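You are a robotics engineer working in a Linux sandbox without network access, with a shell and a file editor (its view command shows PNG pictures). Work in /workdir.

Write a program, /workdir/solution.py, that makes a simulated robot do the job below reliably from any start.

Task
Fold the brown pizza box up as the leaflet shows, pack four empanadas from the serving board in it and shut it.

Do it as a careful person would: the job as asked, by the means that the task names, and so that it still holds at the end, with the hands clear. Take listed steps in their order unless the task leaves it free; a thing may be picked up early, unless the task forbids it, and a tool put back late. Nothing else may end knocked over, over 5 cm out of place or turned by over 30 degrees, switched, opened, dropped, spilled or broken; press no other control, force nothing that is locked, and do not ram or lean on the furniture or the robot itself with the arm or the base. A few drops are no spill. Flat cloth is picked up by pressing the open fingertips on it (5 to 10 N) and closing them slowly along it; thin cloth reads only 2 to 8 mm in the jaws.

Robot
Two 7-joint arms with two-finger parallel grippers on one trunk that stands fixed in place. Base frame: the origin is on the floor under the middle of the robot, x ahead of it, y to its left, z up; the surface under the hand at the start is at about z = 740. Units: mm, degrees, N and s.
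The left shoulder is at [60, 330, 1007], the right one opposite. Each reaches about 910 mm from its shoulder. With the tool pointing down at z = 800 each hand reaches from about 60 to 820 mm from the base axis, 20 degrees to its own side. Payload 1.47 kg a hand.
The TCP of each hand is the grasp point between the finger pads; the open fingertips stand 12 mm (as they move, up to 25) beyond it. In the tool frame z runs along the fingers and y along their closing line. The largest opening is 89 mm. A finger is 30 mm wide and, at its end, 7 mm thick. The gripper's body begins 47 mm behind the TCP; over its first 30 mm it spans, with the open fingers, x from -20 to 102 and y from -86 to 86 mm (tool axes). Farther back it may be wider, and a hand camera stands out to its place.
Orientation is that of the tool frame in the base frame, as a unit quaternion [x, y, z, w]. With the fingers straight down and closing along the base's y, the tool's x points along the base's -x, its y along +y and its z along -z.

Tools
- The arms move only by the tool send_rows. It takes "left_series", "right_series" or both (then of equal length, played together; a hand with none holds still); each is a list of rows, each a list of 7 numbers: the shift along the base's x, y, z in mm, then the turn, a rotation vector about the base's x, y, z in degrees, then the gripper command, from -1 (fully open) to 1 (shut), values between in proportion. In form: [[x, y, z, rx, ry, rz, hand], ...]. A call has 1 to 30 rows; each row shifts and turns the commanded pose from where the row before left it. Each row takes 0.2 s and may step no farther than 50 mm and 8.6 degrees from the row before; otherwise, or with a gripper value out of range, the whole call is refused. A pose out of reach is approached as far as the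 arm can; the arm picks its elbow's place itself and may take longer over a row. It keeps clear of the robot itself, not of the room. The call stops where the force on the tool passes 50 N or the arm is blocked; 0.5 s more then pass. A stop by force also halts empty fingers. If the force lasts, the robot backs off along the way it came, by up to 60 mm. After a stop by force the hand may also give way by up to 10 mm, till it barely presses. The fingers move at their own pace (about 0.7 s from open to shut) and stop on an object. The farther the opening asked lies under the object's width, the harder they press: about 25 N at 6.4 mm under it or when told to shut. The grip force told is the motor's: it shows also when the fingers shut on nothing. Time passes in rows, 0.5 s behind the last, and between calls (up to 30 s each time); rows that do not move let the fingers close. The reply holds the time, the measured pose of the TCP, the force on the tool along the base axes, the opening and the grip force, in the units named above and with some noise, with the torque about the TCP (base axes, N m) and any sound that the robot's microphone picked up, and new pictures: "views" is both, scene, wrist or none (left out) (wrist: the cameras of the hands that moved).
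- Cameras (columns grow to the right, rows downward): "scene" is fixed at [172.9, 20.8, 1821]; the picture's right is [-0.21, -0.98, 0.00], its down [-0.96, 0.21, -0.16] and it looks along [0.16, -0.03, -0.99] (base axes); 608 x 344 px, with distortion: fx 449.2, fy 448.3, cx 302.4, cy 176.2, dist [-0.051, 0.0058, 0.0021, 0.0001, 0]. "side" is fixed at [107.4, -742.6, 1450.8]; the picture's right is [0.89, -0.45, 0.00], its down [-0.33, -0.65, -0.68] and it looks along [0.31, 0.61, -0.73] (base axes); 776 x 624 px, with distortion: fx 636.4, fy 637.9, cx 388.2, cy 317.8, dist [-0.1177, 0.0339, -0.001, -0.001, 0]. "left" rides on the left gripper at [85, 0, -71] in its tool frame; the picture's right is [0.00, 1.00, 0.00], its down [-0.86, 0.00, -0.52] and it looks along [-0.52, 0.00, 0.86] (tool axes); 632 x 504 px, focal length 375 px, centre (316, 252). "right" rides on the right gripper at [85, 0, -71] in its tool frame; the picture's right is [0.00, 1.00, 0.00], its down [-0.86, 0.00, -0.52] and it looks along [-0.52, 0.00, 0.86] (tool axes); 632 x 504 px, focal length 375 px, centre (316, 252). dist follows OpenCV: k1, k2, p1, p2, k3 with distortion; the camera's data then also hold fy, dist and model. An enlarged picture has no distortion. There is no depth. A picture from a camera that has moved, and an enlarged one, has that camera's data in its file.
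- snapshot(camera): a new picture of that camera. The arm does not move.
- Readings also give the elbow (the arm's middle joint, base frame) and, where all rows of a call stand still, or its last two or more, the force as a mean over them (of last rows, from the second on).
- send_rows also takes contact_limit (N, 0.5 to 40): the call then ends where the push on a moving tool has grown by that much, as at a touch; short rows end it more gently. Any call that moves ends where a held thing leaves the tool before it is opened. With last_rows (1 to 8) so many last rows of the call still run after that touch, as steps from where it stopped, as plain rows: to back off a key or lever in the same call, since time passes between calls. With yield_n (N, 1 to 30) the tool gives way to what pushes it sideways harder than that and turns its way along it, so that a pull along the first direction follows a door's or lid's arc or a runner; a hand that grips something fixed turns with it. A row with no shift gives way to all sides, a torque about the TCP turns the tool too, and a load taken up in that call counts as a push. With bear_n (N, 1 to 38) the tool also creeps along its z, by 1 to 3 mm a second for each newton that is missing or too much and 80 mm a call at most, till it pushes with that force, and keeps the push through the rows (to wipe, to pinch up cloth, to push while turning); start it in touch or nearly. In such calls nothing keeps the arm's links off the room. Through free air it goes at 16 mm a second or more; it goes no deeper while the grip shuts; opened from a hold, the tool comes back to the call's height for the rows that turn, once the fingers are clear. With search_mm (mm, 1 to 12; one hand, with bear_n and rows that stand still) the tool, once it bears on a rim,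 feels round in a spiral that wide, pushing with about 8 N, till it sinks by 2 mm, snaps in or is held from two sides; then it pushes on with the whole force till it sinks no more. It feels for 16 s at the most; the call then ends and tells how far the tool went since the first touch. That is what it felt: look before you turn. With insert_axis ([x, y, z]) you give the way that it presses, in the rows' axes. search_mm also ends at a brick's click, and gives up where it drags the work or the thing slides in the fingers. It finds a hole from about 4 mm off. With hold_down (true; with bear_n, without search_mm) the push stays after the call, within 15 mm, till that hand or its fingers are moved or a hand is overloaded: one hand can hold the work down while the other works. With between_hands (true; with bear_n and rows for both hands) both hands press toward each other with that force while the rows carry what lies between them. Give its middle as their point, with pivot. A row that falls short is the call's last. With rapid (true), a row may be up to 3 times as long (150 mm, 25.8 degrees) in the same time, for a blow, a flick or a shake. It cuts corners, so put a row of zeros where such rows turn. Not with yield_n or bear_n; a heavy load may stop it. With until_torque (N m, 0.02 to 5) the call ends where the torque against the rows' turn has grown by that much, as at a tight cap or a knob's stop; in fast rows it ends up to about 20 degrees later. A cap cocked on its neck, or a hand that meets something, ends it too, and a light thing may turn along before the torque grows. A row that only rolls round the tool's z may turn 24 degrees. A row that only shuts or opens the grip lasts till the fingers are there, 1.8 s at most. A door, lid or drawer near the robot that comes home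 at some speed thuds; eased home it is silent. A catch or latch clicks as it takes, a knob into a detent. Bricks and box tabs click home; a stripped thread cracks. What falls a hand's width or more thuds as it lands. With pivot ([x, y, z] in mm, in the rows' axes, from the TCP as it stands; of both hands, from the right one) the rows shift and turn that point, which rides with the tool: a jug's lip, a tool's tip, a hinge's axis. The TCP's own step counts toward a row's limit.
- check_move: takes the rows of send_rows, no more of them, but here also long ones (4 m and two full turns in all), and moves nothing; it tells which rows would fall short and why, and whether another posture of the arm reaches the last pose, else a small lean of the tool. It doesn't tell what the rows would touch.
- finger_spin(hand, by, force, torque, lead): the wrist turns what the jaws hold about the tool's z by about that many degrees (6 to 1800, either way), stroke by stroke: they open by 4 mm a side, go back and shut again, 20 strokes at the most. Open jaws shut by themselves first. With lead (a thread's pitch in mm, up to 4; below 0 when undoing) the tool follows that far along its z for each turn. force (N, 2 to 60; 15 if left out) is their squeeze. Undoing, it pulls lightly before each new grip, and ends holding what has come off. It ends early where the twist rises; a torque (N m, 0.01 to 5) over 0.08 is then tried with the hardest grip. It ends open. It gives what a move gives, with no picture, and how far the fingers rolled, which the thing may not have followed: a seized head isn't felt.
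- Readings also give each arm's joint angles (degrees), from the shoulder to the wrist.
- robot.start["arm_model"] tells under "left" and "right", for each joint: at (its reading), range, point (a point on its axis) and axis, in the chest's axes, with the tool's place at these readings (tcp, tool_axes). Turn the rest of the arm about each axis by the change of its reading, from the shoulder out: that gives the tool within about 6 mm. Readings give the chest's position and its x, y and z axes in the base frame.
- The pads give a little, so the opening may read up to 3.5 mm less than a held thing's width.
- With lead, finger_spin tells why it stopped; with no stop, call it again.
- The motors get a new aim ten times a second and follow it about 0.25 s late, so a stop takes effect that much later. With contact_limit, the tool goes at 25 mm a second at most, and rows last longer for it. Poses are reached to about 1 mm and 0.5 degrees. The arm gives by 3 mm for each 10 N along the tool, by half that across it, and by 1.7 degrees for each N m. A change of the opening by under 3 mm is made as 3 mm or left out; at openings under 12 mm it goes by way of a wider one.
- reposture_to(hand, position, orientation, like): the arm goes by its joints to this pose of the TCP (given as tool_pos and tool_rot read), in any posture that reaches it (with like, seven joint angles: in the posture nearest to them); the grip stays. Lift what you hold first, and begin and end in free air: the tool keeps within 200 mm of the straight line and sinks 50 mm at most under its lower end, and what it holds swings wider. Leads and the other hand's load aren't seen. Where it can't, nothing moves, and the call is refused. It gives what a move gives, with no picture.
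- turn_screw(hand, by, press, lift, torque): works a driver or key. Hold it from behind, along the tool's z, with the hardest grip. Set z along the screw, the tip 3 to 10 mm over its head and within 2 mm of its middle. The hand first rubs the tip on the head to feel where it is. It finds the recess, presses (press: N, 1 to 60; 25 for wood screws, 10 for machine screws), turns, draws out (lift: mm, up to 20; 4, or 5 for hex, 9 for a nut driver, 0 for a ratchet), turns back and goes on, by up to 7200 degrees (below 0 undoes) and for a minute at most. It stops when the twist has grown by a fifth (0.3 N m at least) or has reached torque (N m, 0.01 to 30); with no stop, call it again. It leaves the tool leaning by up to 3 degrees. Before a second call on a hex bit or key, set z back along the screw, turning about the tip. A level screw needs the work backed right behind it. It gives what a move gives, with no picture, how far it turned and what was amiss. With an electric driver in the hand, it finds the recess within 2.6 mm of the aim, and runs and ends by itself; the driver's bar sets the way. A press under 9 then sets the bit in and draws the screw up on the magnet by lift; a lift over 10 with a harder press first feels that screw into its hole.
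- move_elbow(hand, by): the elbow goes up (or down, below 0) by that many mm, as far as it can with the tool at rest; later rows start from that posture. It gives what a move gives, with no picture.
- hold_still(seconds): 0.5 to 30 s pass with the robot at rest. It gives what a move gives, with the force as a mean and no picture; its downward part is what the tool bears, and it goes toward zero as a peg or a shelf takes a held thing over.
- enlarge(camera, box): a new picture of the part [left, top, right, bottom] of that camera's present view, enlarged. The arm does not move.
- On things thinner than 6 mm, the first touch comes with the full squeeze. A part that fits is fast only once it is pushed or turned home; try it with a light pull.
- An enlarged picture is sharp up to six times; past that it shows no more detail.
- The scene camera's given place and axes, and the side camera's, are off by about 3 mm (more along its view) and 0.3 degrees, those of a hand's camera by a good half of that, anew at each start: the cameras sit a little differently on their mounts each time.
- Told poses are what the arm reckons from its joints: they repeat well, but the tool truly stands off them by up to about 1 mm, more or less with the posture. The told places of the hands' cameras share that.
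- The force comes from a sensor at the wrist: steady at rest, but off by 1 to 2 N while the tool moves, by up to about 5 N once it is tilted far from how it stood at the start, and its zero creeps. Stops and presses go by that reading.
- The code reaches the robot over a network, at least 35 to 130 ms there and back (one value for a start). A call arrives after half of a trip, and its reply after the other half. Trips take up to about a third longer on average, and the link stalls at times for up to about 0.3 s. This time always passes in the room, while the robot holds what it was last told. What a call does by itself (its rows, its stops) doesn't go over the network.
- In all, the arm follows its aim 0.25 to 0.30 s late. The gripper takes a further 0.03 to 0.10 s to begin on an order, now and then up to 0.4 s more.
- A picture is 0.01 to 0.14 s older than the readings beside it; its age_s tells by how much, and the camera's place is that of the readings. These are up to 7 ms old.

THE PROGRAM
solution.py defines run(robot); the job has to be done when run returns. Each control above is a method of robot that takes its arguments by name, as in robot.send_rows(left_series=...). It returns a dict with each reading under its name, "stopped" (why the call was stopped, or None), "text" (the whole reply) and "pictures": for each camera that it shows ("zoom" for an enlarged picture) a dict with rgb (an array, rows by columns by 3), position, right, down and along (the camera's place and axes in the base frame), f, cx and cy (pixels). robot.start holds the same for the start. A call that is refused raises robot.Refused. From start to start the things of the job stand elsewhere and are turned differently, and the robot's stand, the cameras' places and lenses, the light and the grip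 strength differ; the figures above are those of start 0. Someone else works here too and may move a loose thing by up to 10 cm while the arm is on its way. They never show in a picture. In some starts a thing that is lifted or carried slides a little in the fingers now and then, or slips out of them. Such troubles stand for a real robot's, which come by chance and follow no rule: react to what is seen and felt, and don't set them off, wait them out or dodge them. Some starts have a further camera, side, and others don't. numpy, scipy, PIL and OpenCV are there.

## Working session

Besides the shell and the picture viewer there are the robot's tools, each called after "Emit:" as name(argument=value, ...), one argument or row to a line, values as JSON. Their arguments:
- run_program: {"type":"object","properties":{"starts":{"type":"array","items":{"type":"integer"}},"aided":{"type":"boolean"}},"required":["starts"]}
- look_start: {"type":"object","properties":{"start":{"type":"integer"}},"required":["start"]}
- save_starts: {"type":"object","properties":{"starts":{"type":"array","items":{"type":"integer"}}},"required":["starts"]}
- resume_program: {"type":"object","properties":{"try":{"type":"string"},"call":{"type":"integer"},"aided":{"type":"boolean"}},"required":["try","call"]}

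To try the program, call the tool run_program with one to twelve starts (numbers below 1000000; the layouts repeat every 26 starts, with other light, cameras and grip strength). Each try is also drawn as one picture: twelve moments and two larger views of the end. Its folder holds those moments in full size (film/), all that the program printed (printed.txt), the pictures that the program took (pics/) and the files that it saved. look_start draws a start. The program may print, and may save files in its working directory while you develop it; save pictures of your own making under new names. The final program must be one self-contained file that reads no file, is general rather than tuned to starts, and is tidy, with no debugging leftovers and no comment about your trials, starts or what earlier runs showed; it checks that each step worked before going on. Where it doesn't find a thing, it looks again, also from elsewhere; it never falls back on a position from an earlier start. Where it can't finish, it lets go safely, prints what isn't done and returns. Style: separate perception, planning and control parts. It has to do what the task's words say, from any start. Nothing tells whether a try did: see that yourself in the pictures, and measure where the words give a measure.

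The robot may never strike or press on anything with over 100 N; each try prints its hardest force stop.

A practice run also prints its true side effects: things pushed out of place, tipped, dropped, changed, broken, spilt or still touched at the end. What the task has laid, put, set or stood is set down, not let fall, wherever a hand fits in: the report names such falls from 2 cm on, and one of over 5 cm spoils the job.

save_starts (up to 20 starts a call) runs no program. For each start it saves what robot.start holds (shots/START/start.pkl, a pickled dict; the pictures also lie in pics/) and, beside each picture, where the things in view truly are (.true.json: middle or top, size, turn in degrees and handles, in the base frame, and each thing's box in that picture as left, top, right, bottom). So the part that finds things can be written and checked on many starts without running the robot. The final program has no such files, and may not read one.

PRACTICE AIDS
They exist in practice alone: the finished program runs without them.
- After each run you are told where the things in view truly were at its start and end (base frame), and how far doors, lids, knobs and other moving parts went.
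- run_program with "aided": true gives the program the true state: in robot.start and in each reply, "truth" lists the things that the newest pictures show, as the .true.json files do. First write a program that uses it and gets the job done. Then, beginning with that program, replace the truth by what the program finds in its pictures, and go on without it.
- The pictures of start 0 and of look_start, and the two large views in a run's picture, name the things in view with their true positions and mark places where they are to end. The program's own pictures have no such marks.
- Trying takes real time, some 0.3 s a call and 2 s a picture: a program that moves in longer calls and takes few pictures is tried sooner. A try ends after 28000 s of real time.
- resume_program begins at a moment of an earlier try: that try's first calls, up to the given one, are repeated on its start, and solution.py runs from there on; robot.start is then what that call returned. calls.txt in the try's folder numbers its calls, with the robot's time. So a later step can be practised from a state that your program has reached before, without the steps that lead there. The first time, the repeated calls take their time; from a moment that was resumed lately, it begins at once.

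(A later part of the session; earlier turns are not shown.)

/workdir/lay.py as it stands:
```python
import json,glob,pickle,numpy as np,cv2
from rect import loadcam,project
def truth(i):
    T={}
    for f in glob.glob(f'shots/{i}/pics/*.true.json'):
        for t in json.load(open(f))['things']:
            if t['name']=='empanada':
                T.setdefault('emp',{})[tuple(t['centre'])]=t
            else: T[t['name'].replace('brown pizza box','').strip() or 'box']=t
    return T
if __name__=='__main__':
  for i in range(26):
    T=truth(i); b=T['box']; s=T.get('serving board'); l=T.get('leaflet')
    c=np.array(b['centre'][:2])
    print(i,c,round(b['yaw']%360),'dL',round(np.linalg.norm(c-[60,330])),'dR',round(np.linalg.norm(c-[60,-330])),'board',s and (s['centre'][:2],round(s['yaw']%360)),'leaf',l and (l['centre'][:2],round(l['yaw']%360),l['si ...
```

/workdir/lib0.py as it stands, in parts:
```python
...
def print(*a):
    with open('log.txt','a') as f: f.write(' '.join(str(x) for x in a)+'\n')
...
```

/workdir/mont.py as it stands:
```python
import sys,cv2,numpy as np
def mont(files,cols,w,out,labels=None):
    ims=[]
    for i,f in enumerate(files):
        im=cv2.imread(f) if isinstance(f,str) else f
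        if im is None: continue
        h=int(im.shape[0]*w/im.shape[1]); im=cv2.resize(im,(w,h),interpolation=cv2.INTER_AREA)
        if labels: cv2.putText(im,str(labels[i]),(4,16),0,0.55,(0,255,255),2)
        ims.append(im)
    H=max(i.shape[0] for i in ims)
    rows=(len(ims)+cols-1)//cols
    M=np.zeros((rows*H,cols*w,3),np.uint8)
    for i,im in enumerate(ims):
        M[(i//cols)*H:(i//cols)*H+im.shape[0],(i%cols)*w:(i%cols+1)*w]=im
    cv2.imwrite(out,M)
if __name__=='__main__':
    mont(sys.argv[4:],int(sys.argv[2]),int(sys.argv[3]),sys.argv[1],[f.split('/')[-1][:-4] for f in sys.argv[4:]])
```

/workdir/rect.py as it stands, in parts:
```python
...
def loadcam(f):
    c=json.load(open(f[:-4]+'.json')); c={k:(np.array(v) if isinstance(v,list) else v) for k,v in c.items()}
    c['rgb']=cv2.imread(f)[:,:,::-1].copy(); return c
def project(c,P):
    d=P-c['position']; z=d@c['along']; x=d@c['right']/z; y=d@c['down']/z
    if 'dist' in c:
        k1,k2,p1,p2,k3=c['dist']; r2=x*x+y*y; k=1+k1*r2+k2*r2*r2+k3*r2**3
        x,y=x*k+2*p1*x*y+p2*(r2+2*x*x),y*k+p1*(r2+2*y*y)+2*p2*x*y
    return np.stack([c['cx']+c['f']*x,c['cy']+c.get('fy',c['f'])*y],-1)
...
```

View /workdir/my/m.png

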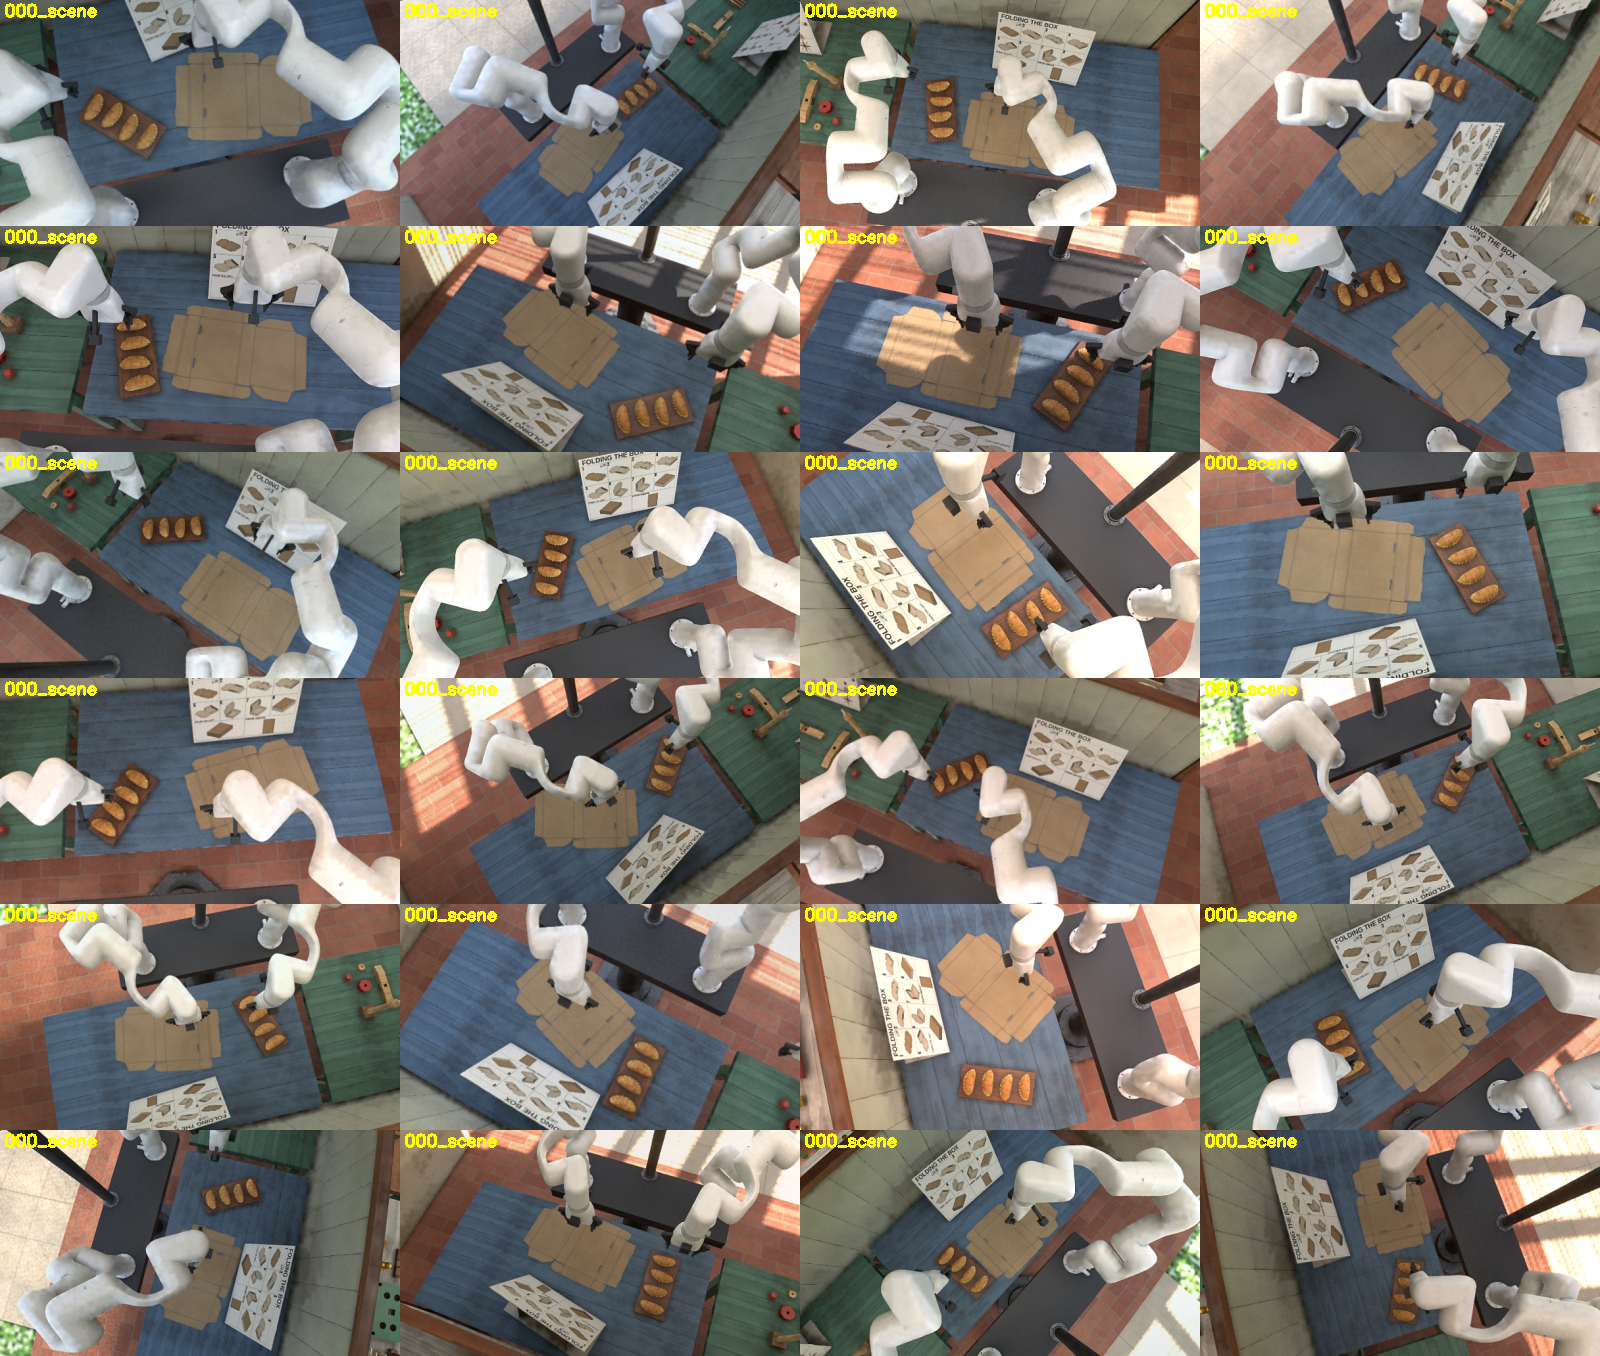

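View /workdir/runs/035_start15/film.png

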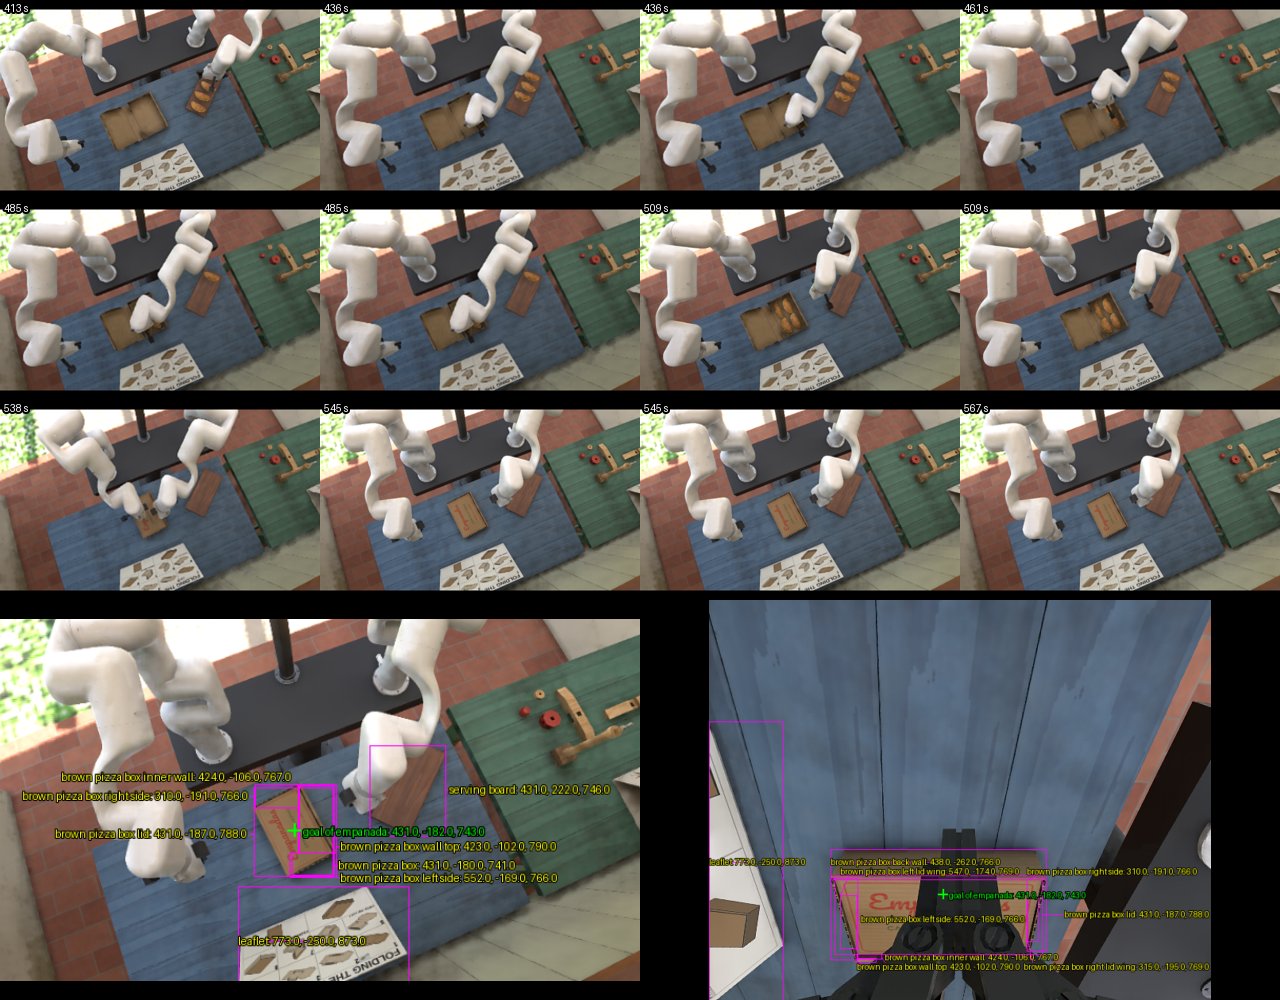

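```bash
cd /workdir && cat > top.py <<'E'
import cv2,numpy as np,json
from rect import loadcam,project
from mont import mont
from lay import truth
ims=[]
s=0.32
X,Y=np.meshgrid(np.arange(950,50,-1/s),np.arange(560,-680,-1/s),indexing='ij')
P=np.stack([X,Y,X*0+740],-1)
for i in range(26):
    acc=[]
    for cam in ('scene','side'):
        c=loadcam(f'shots/{i}/pics/000_{cam}.png'); p=project(c,P).astype(np.float32)-0.5
        acc.append(cv2.remap(c['rgb'][:,:,::-1],p[...,0],p[...,1],cv2.INTER_LINEAR).astype(float))
    sat=[(a.max(2)-a.min(2))/(a.max(2)+20) for a in acc]
    im=np.where((sat[0]>0.2)[...,None]|(sat[1]<0.2)[...,None],acc[0],acc[1]).astype(np.uint8).copy()
    px=lambda x,y:(int((560-y)*s),int((950-x)*s))
    cv2.circle(im,px(60,330),int(700*s),(0,255,0),1); cv2.circle(im,px(60,-330),int(220*s),(0,0,255),1)
    ims.append(im)
mont(ims,5,396,'my/m.png',list(range(26)))
E
python3 top.py
```

```text
(no output)
```

View /workdir/my/m.png

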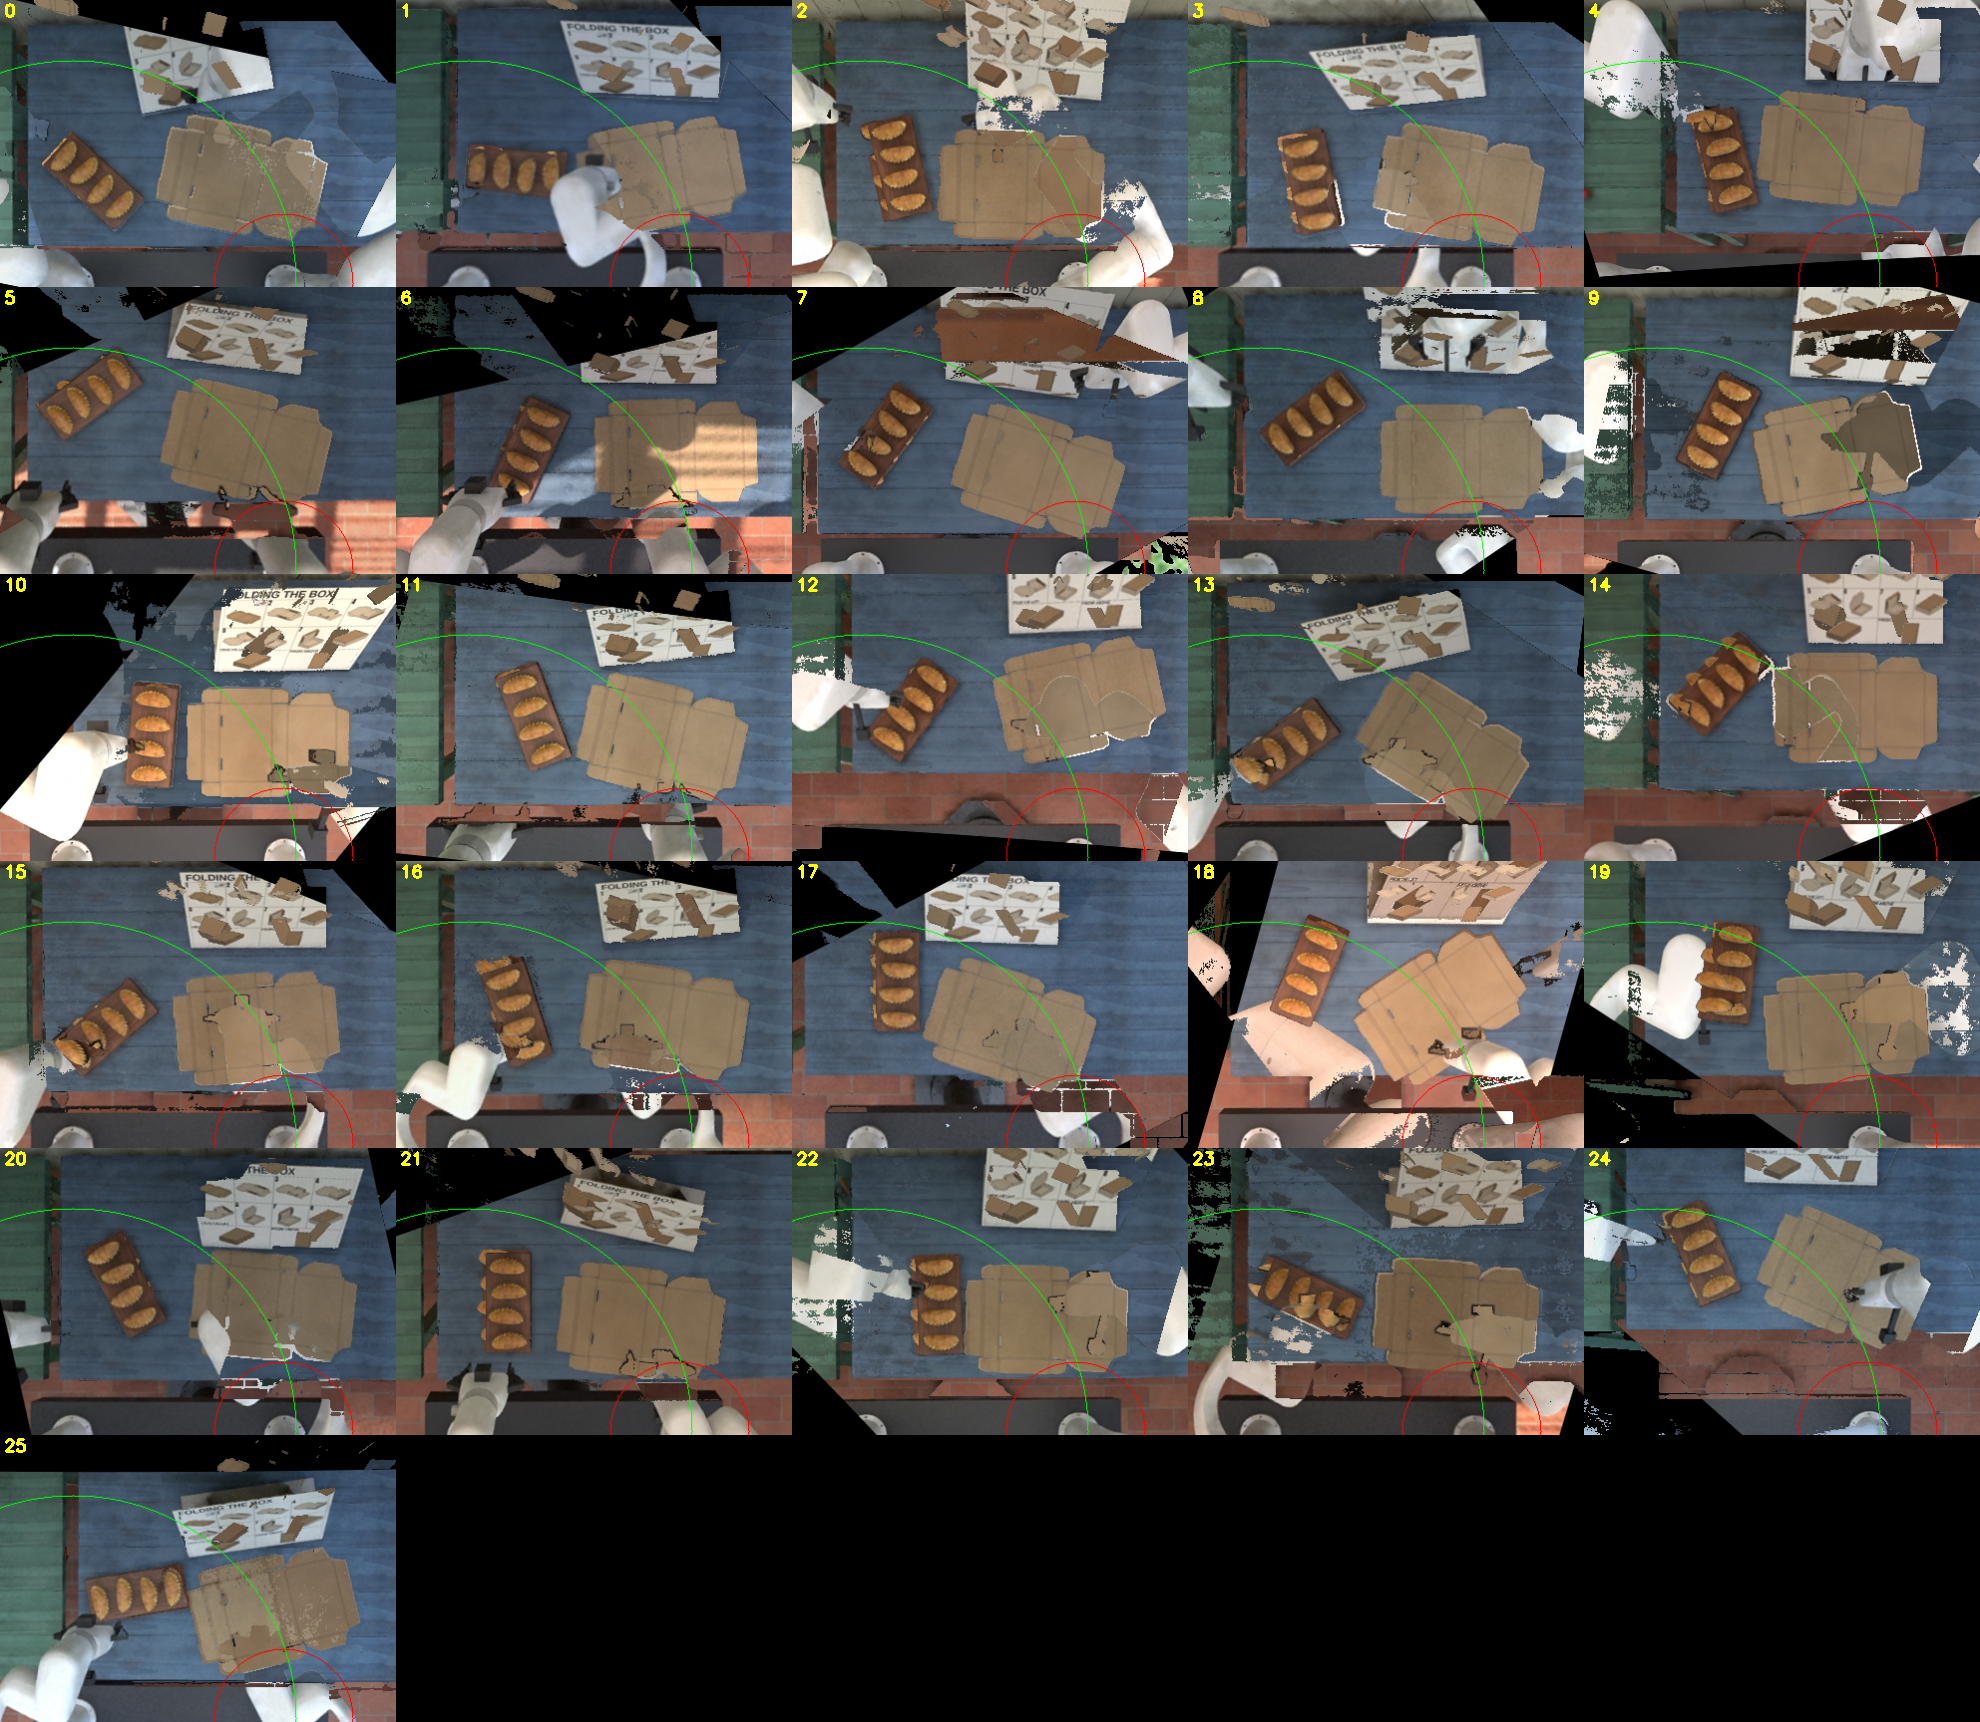

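```bash
cd /workdir && python3 mont.py my/m.png 6 300 $(for i in $(seq 0 23); do echo shots/$i/pics/000_right.png; done) && python3 - <<'E'
import pickle,numpy as np
from lay import truth
s=pickle.load(open('shots/3/start.pkl','rb'))
print(s.keys()); print({k:(v if k!='rgb' else v.shape) for k,v in s['pictures']['right'].items()})
print(s['arm_model']['left'])
print({tuple(truth(i)['box']['foot_top_z']) for i in range(26)},{tuple(truth(i)['box']['size']) for i in range(26)})
print({tuple(e['size']) for i in range(26) for e in truth(i).get('emp',{}).values()},[len(truth(i).get('emp',{})) for i in range(26)])
for i in range(26):
    s=pickle.load(open(f'shots/{i}/start.pkl','rb')); print(i,s['chest position'],np.round(s['left_tool_pos']),np.round(s['right_tool_pos']),round(s['pictures']['left']['f']),round(s['pictures']['right']['f']),s['pictures']['right']['rgb'].shape,'dist' in s['pictures']['right'])
E
```

```text
dict_keys(['stopped', 'text', 'clock', 'left_tool_pos', 'left_tool_rot', 'left_ft_force', 'left_torque', 'left_opening', 'left_gripper_force', 'left_joint angles', 'left_elbow', 'right_tool_pos', 'right_tool_rot', 'right_ft_force', 'right_torque', 'right_opening', 'right_gripper_force', 'right_joint angles', 'right_elbow', 'chest position', 'chest axes', 'pictures', 'arm_model'])
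{'position': array([ 349.9, -152. , 1109.2]), 'right': array([ 2.e-04,  1.e+00, -9.e-04]), 'down': array([8.562e-01, 3.000e-04, 5.165e-01]), 'along': array([ 0.5165, -0.0009, -0.8562]), 'f': 374.7, 'cx': 316.0, 'cy': 252.0, 'age_s': 0.102, 'rgb': (504, 632, 3)}
{'at': [39.07, -16.48, -14.35, 117.34, -4.09, 78.69, -153.85], 'range': [[-175.0, 175.0], [-116.0, 118.0], [-175.0, 175.0], [-3.0, 181.0], [-175.0, 175.0], [-95.0, 178.0], [-175.0, 175.0]], 'point': [[60.0, 330.0, 0.0], [60.0, 330.0, 0.0], [-4.5, 382.4, 281.0], [41.5, 361.7, 295.4], [359.2, 212.3, 304.0], [359.2, 212.3, 304.0], [427.4, 178.9, 207.0]], 'axis': [[0.0, 0.0, -1.0], [0.6303, 0.7764, 0.0], [0.2203, -0.1788, -0.9589], [0.4262, 0.9019, -0.0703], [-0.8806, 0.4314, 0.1963], [0.4399, 0.8981, -0.0003], [0.0003, 0.0002, 1.0]], 'slides': [False, False, False, False, False, False, False], 'tcp': [427.4, 178.8, 57.2], 'tool_axes': [[-1.0, -0.001, 0.0003], [-0.001, 1.0, -0.0002], [-0.0003, -0.0002, -1.0]]}
{(740.0, 743.0)} {(243.0, 163.0, 3.0)}
{(104.0, 46.0, 27.0)} [4, 4, 4, 4, 4, 4, 4, 4, 4, 4, 4, 4, 4, 4, 4, 4, 4, 4, 4, 4, 4, 4, 4, 4, 4, 4]
0 [-0.1, -0.0, 1006.8] [ 447.  376. 1006.] [ 509.  -83. 1005.] 375 375 (504, 632, 3) False
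1 [-0.1, -0.1, 1007.0] [ 416.  204. 1034.] [ 444. -133.  999.] 375 375 (504, 632, 3) False
2 [-0.2, 0.1, 1006.9] [ 466.  331. 1042.] [ 454.  -88. 1004.] 375 375 (504, 632, 3) False
3 [0.1, -0.2, 1007.0] [ 427.  179. 1064.] [ 436. -153. 1037.] 375 375 (504, 632, 3) False
4 [0.1, -0.1, 1007.1] [ 443.  134. 1012.] [ 529. -248.  999.] 375 375 (504, 632, 3) False
5 [0.1, -0.1, 1007.3] [ 460.  341. 1038.] [ 451. -102. 1046.] 375 375 (504, 632, 3) False
6 [-0.1, 0.0, 1006.7] [ 428.  176. 1011.] [ 424. -184. 1049.] 375 375 (504, 632, 3) False
7 [-0.1, 0.0, 1007.2] [ 385.  257. 1063.] [ 549. -330.  966.] 375 375 (504, 632, 3) False
8 [-0.1, 0.1, 1007.1] [ 445.  218. 1060.] [ 595. -260.  976.] 375 375 (504, 632, 3) False
9 [-0.2, -0.0, 1006.9] [ 451.  220. 1051.] [ 414. -207. 1024.] 375 375 (504, 632, 3) False
10 [-0.1, -0.1, 1006.9] [ 439.  149. 1025.] [ 384. -257. 1081.] 375 375 (504, 632, 3) False
11 [-0.0, 0.0, 1006.9] [ 377.  107. 1076.] [ 400. -233. 1033.] 375 375 (504, 632, 3) False
12 [-0.1, -0.0, 1007.0] [490. 213. 981.] [ 416. -202. 1018.] 375 375 (504, 632, 3) False
13 [0.0, -0.2, 1006.9] [ 415.  206. 1072.] [ 433. -163. 1075.] 375 375 (504, 632, 3) False
14 [-0.0, -0.0, 1007.0] [ 429.  172. 1056.] [ 443. -134. 1020.] 375 375 (504, 632, 3) False
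15 [0.1, -0.1, 1006.9] [ 422.  190. 1040.] [ 485. -183.  982.] 375 375 (504, 632, 3) False
16 [-0.0, 0.0, 1006.9] [ 439.  146. 1004.] [ 433. -163.  997.] 375 375 (504, 632, 3) False
17 [0.0, 0.0, 1006.8] [292. 657. 976.] [ 456.  -77. 1012.] 375 375 (504, 632, 3) False
18 [0.1, 0.1, 1007.0] [ 339.  617. 1017.] [ 419. -197. 1029.] 375 375 (504, 632, 3) False
19 [0.1, -0.0, 1006.9] [441. 139. 985.] [ 406. -223. 1041.] 375 375 (504, 632, 3) False
20 [-0.1, -0.1, 1007.0] [ 408.  218. 1074.] [ 418. -199. 1065.] 375 375 (504, 632, 3) False
21 [-0.2, -0.2, 1006.9] [ 408.  219. 1051.] [ 431. -167. 1035.] 375 375 (504, 632, 3) False
22 [-0.1, -0.1, 1007.0] [ 429.  172. 1078.] [ 403. -228. 1051.] 375 375 (504, 632, 3) False
23 [0.1, 0.0, 1007.0] [ 438.  150. 1037.] [ 418. -199. 1028.] 375 375 (504, 632, 3) False
24 [0.0, 0.1, 1006.9] [ 589.  309. 1016.] [ 459. -227. 1005.] 375 375 (504, 632, 3) False
25 [0.0, -0.2, 1007.0] [ 430.  170. 1053.] [ 410. -216. 1076.] 375 375 (504, 632, 3) False
```

View /workdir/my/m.png

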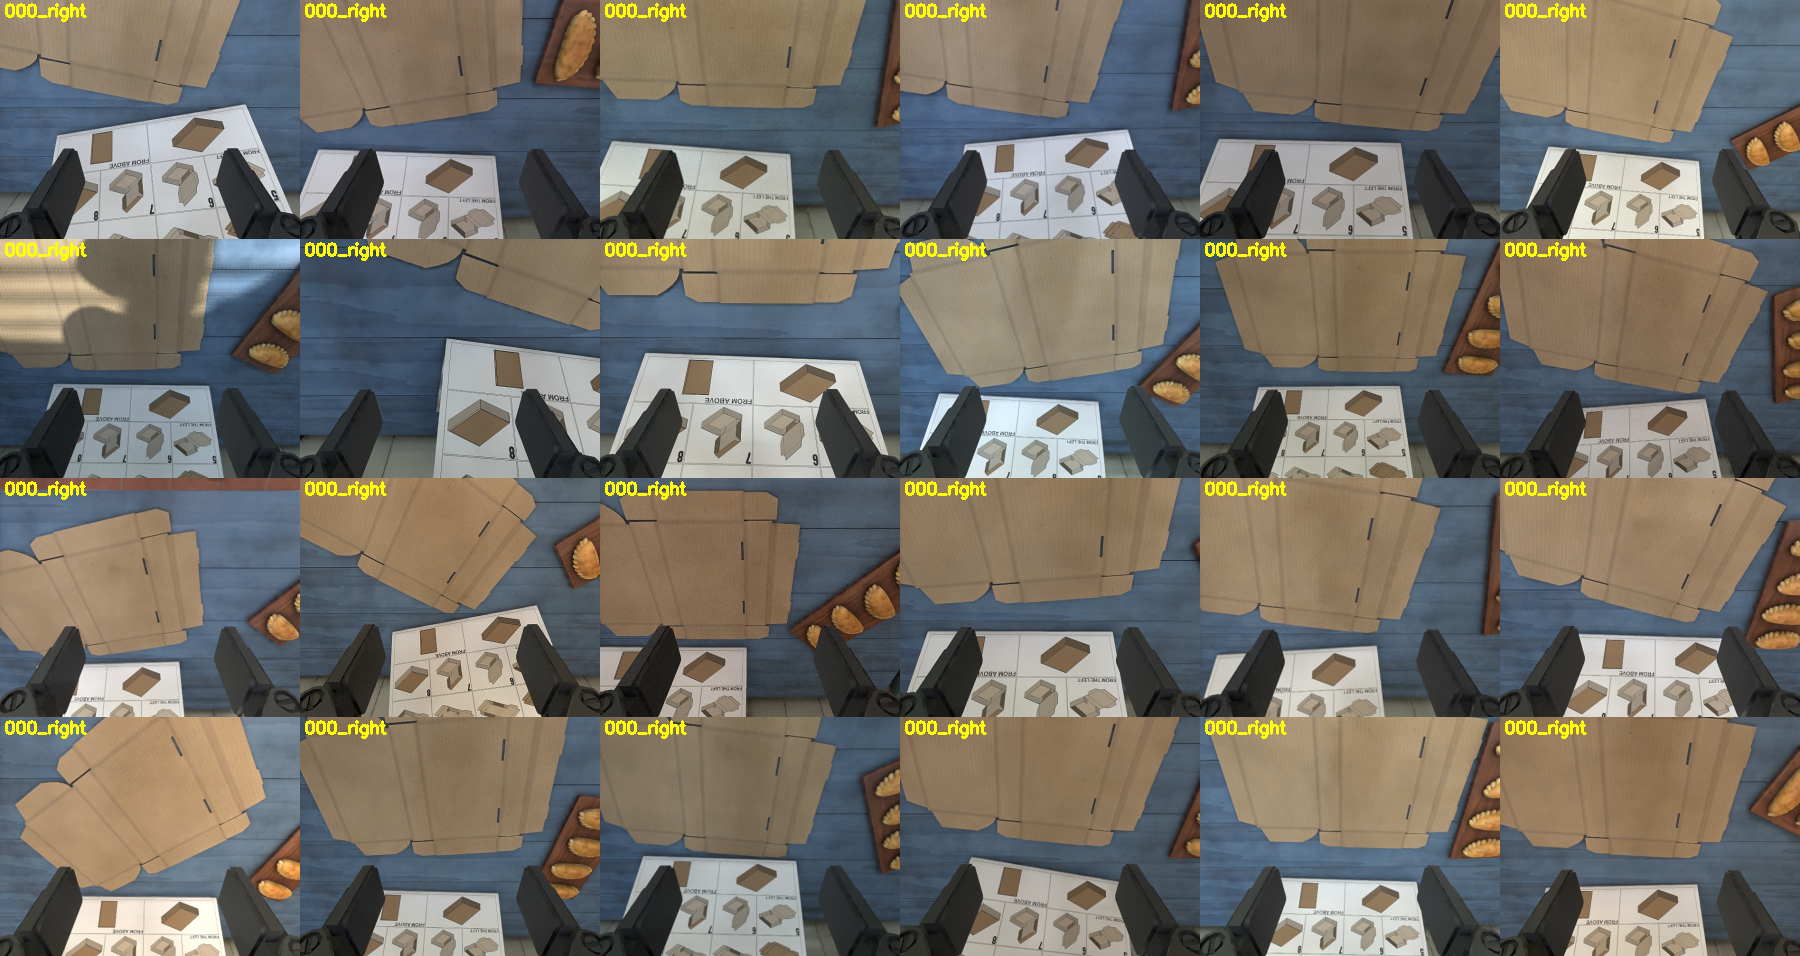

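```bash
cd /workdir && cat > col.py <<'E'
import cv2,numpy as np
from rect import loadcam,project
from lay import truth
def Rz(a): a=np.radians(a); return np.array([[np.cos(a),-np.sin(a),0],[np.sin(a),np.cos(a),0],[0,0,1]])
S=420; M=np.full((700,1400,3),255,np.uint8)
rng=np.random.default_rng(0)
for i in range(26):
    T=truth(i)
    for cam in('left','right'):
        c=loadcam(f'shots/{i}/pics/000_{cam}.png'); im=cv2.GaussianBlur(c['rgb'].astype(np.float32),(0,0),1.2)+4
        ab=np.stack([np.log(im[...,0]/im[...,1]),np.log(im[...,2]/im[...,1])],-1)
        blue=(ab[...,1]-ab[...,0]>0.3)
        if blue.mean()<0.03: print('noblue',i,cam); continue
        ref=np.median(ab[blue],0)
        def samp(t,z,fx,n=60):
            P=np.array([*t['centre'][:2],z])+(rng.uniform(-1,1,(n,3))*[*fx,0])@Rz(t['yaw']).T
            p=project(c,P); ok=(p[:,0]>2)&(p[:,0]<629)&(p[:,1]>2)&(p[:,1]<300)
            return ab[p[ok,1].astype(int),p[ok,0].astype(int)]
        sets=[(samp(T['box'],743,(110,70)),(60,140,60)),(ab[blue][rng.integers(0,blue.sum(),40)],(255,0,0))]
        for e in T['emp'].values(): sets.append((samp(e,772,(25,8),12),(0,160,255)))
        if 'serving board' in T:
            b=dict(T['serving board'])
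            for s in(-63,63):
                b2=dict(b); b2['centre']=np.array(b['centre'])+Rz(b['yaw'])@[s,0,0]; sets.append((samp(b2,752,(3,140),20),(0,0,160)))
        sets.append((ab[400:460,270:360].reshape(-1,2)[::200],(160,160,160)))
        sets.append((ab[440:470,60:110].reshape(-1,2)[::200],(0,0,0)))
        for v,col in sets:
            for k,off in enumerate((0,ref-np.array([-0.3,0.26]))):
                for a,b in v-off: cv2.circle(M,(int(k*700+280+a*S),int(220-b*S)),1,col,-1)
        if cam=='right': print(i,np.round(ref,2),np.round(np.median(sets[0][0],0)-ref,2) if len(sets[0][0]) else '',end='; ')
for k in(0,1):
    for a in np.arange(-0.6,1.01,0.2): cv2.putText(M,'%.1f'%a,(int(k*700+270+a*S),690),0,0.4,(0,0,0)); cv2.line(M,(int(k*700+280+a*S),0),(int(k*700+280+a*S),680),(220,220,220))
    for b in np.arange(-1,0.5,0.2): cv2.putText(M,'%.1f'%b,(k*700,int(224-b*S)),0,0.4,(0,0,0)); cv2.line(M,(k*700+30,int(220-b*S)),(k*700+700,int(220-b*S)),(220,220,220))
cv2.imwrite('my/m.png',M)
E
python3 col.py
```

```text
0 [-0.23  0.21] [ 0.35 -0.4 ]; 1 [-0.19  0.21] [ 0.35 -0.39]; 2 [-0.22  0.15] [ 0.36 -0.41]; 3 [-0.23  0.24] [ 0.36 -0.4 ]; 4 [-0.19  0.19] [ 0.36 -0.42]; noblue 5 left
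5 [-0.19  0.14] [ 0.35 -0.41]; 6 [-0.29  0.24] [ 0.37 -0.41]; 7 [-0.25  0.22] [ 0.37 -0.43]; 8 [-0.21  0.18] [ 0.36 -0.43]; 9 [-0.28  0.24] [ 0.36 -0.41]; 10 [-0.2   0.16] [ 0.37 -0.44]; 11 [-0.18  0.17] [ 0.37 -0.43]; 12 [-0.18  0.17] [ 0.35 -0.4 ]; noblue 13 left
13 [-0.17  0.14] [ 0.38 -0.45]; 14 [-0.16  0.16] [ 0.37 -0.42]; 15 [-0.19  0.16] [ 0.36 -0.42]; 16 [-0.18  0.15] [ 0.35 -0.4 ]; 17 [-0.19  0.18] [ 0.36 -0.42]; noblue 18 left
18 [-0.17  0.15] [ 0.37 -0.44]; 19 [-0.2   0.17] [ 0.37 -0.42]; 20 [-0.23  0.19] [ 0.36 -0.4 ]; 21 [-0.19  0.16] [ 0.37 -0.43]; 22 [-0.23  0.19] [ 0.37 -0.43]; 23 [-0.17  0.15] [ 0.39 -0.45]; 24 [-0.26  0.21] [ 0.35 -0.4 ]; 25 [-0.29  0.24] [ 0.36 -0.41]; 
```

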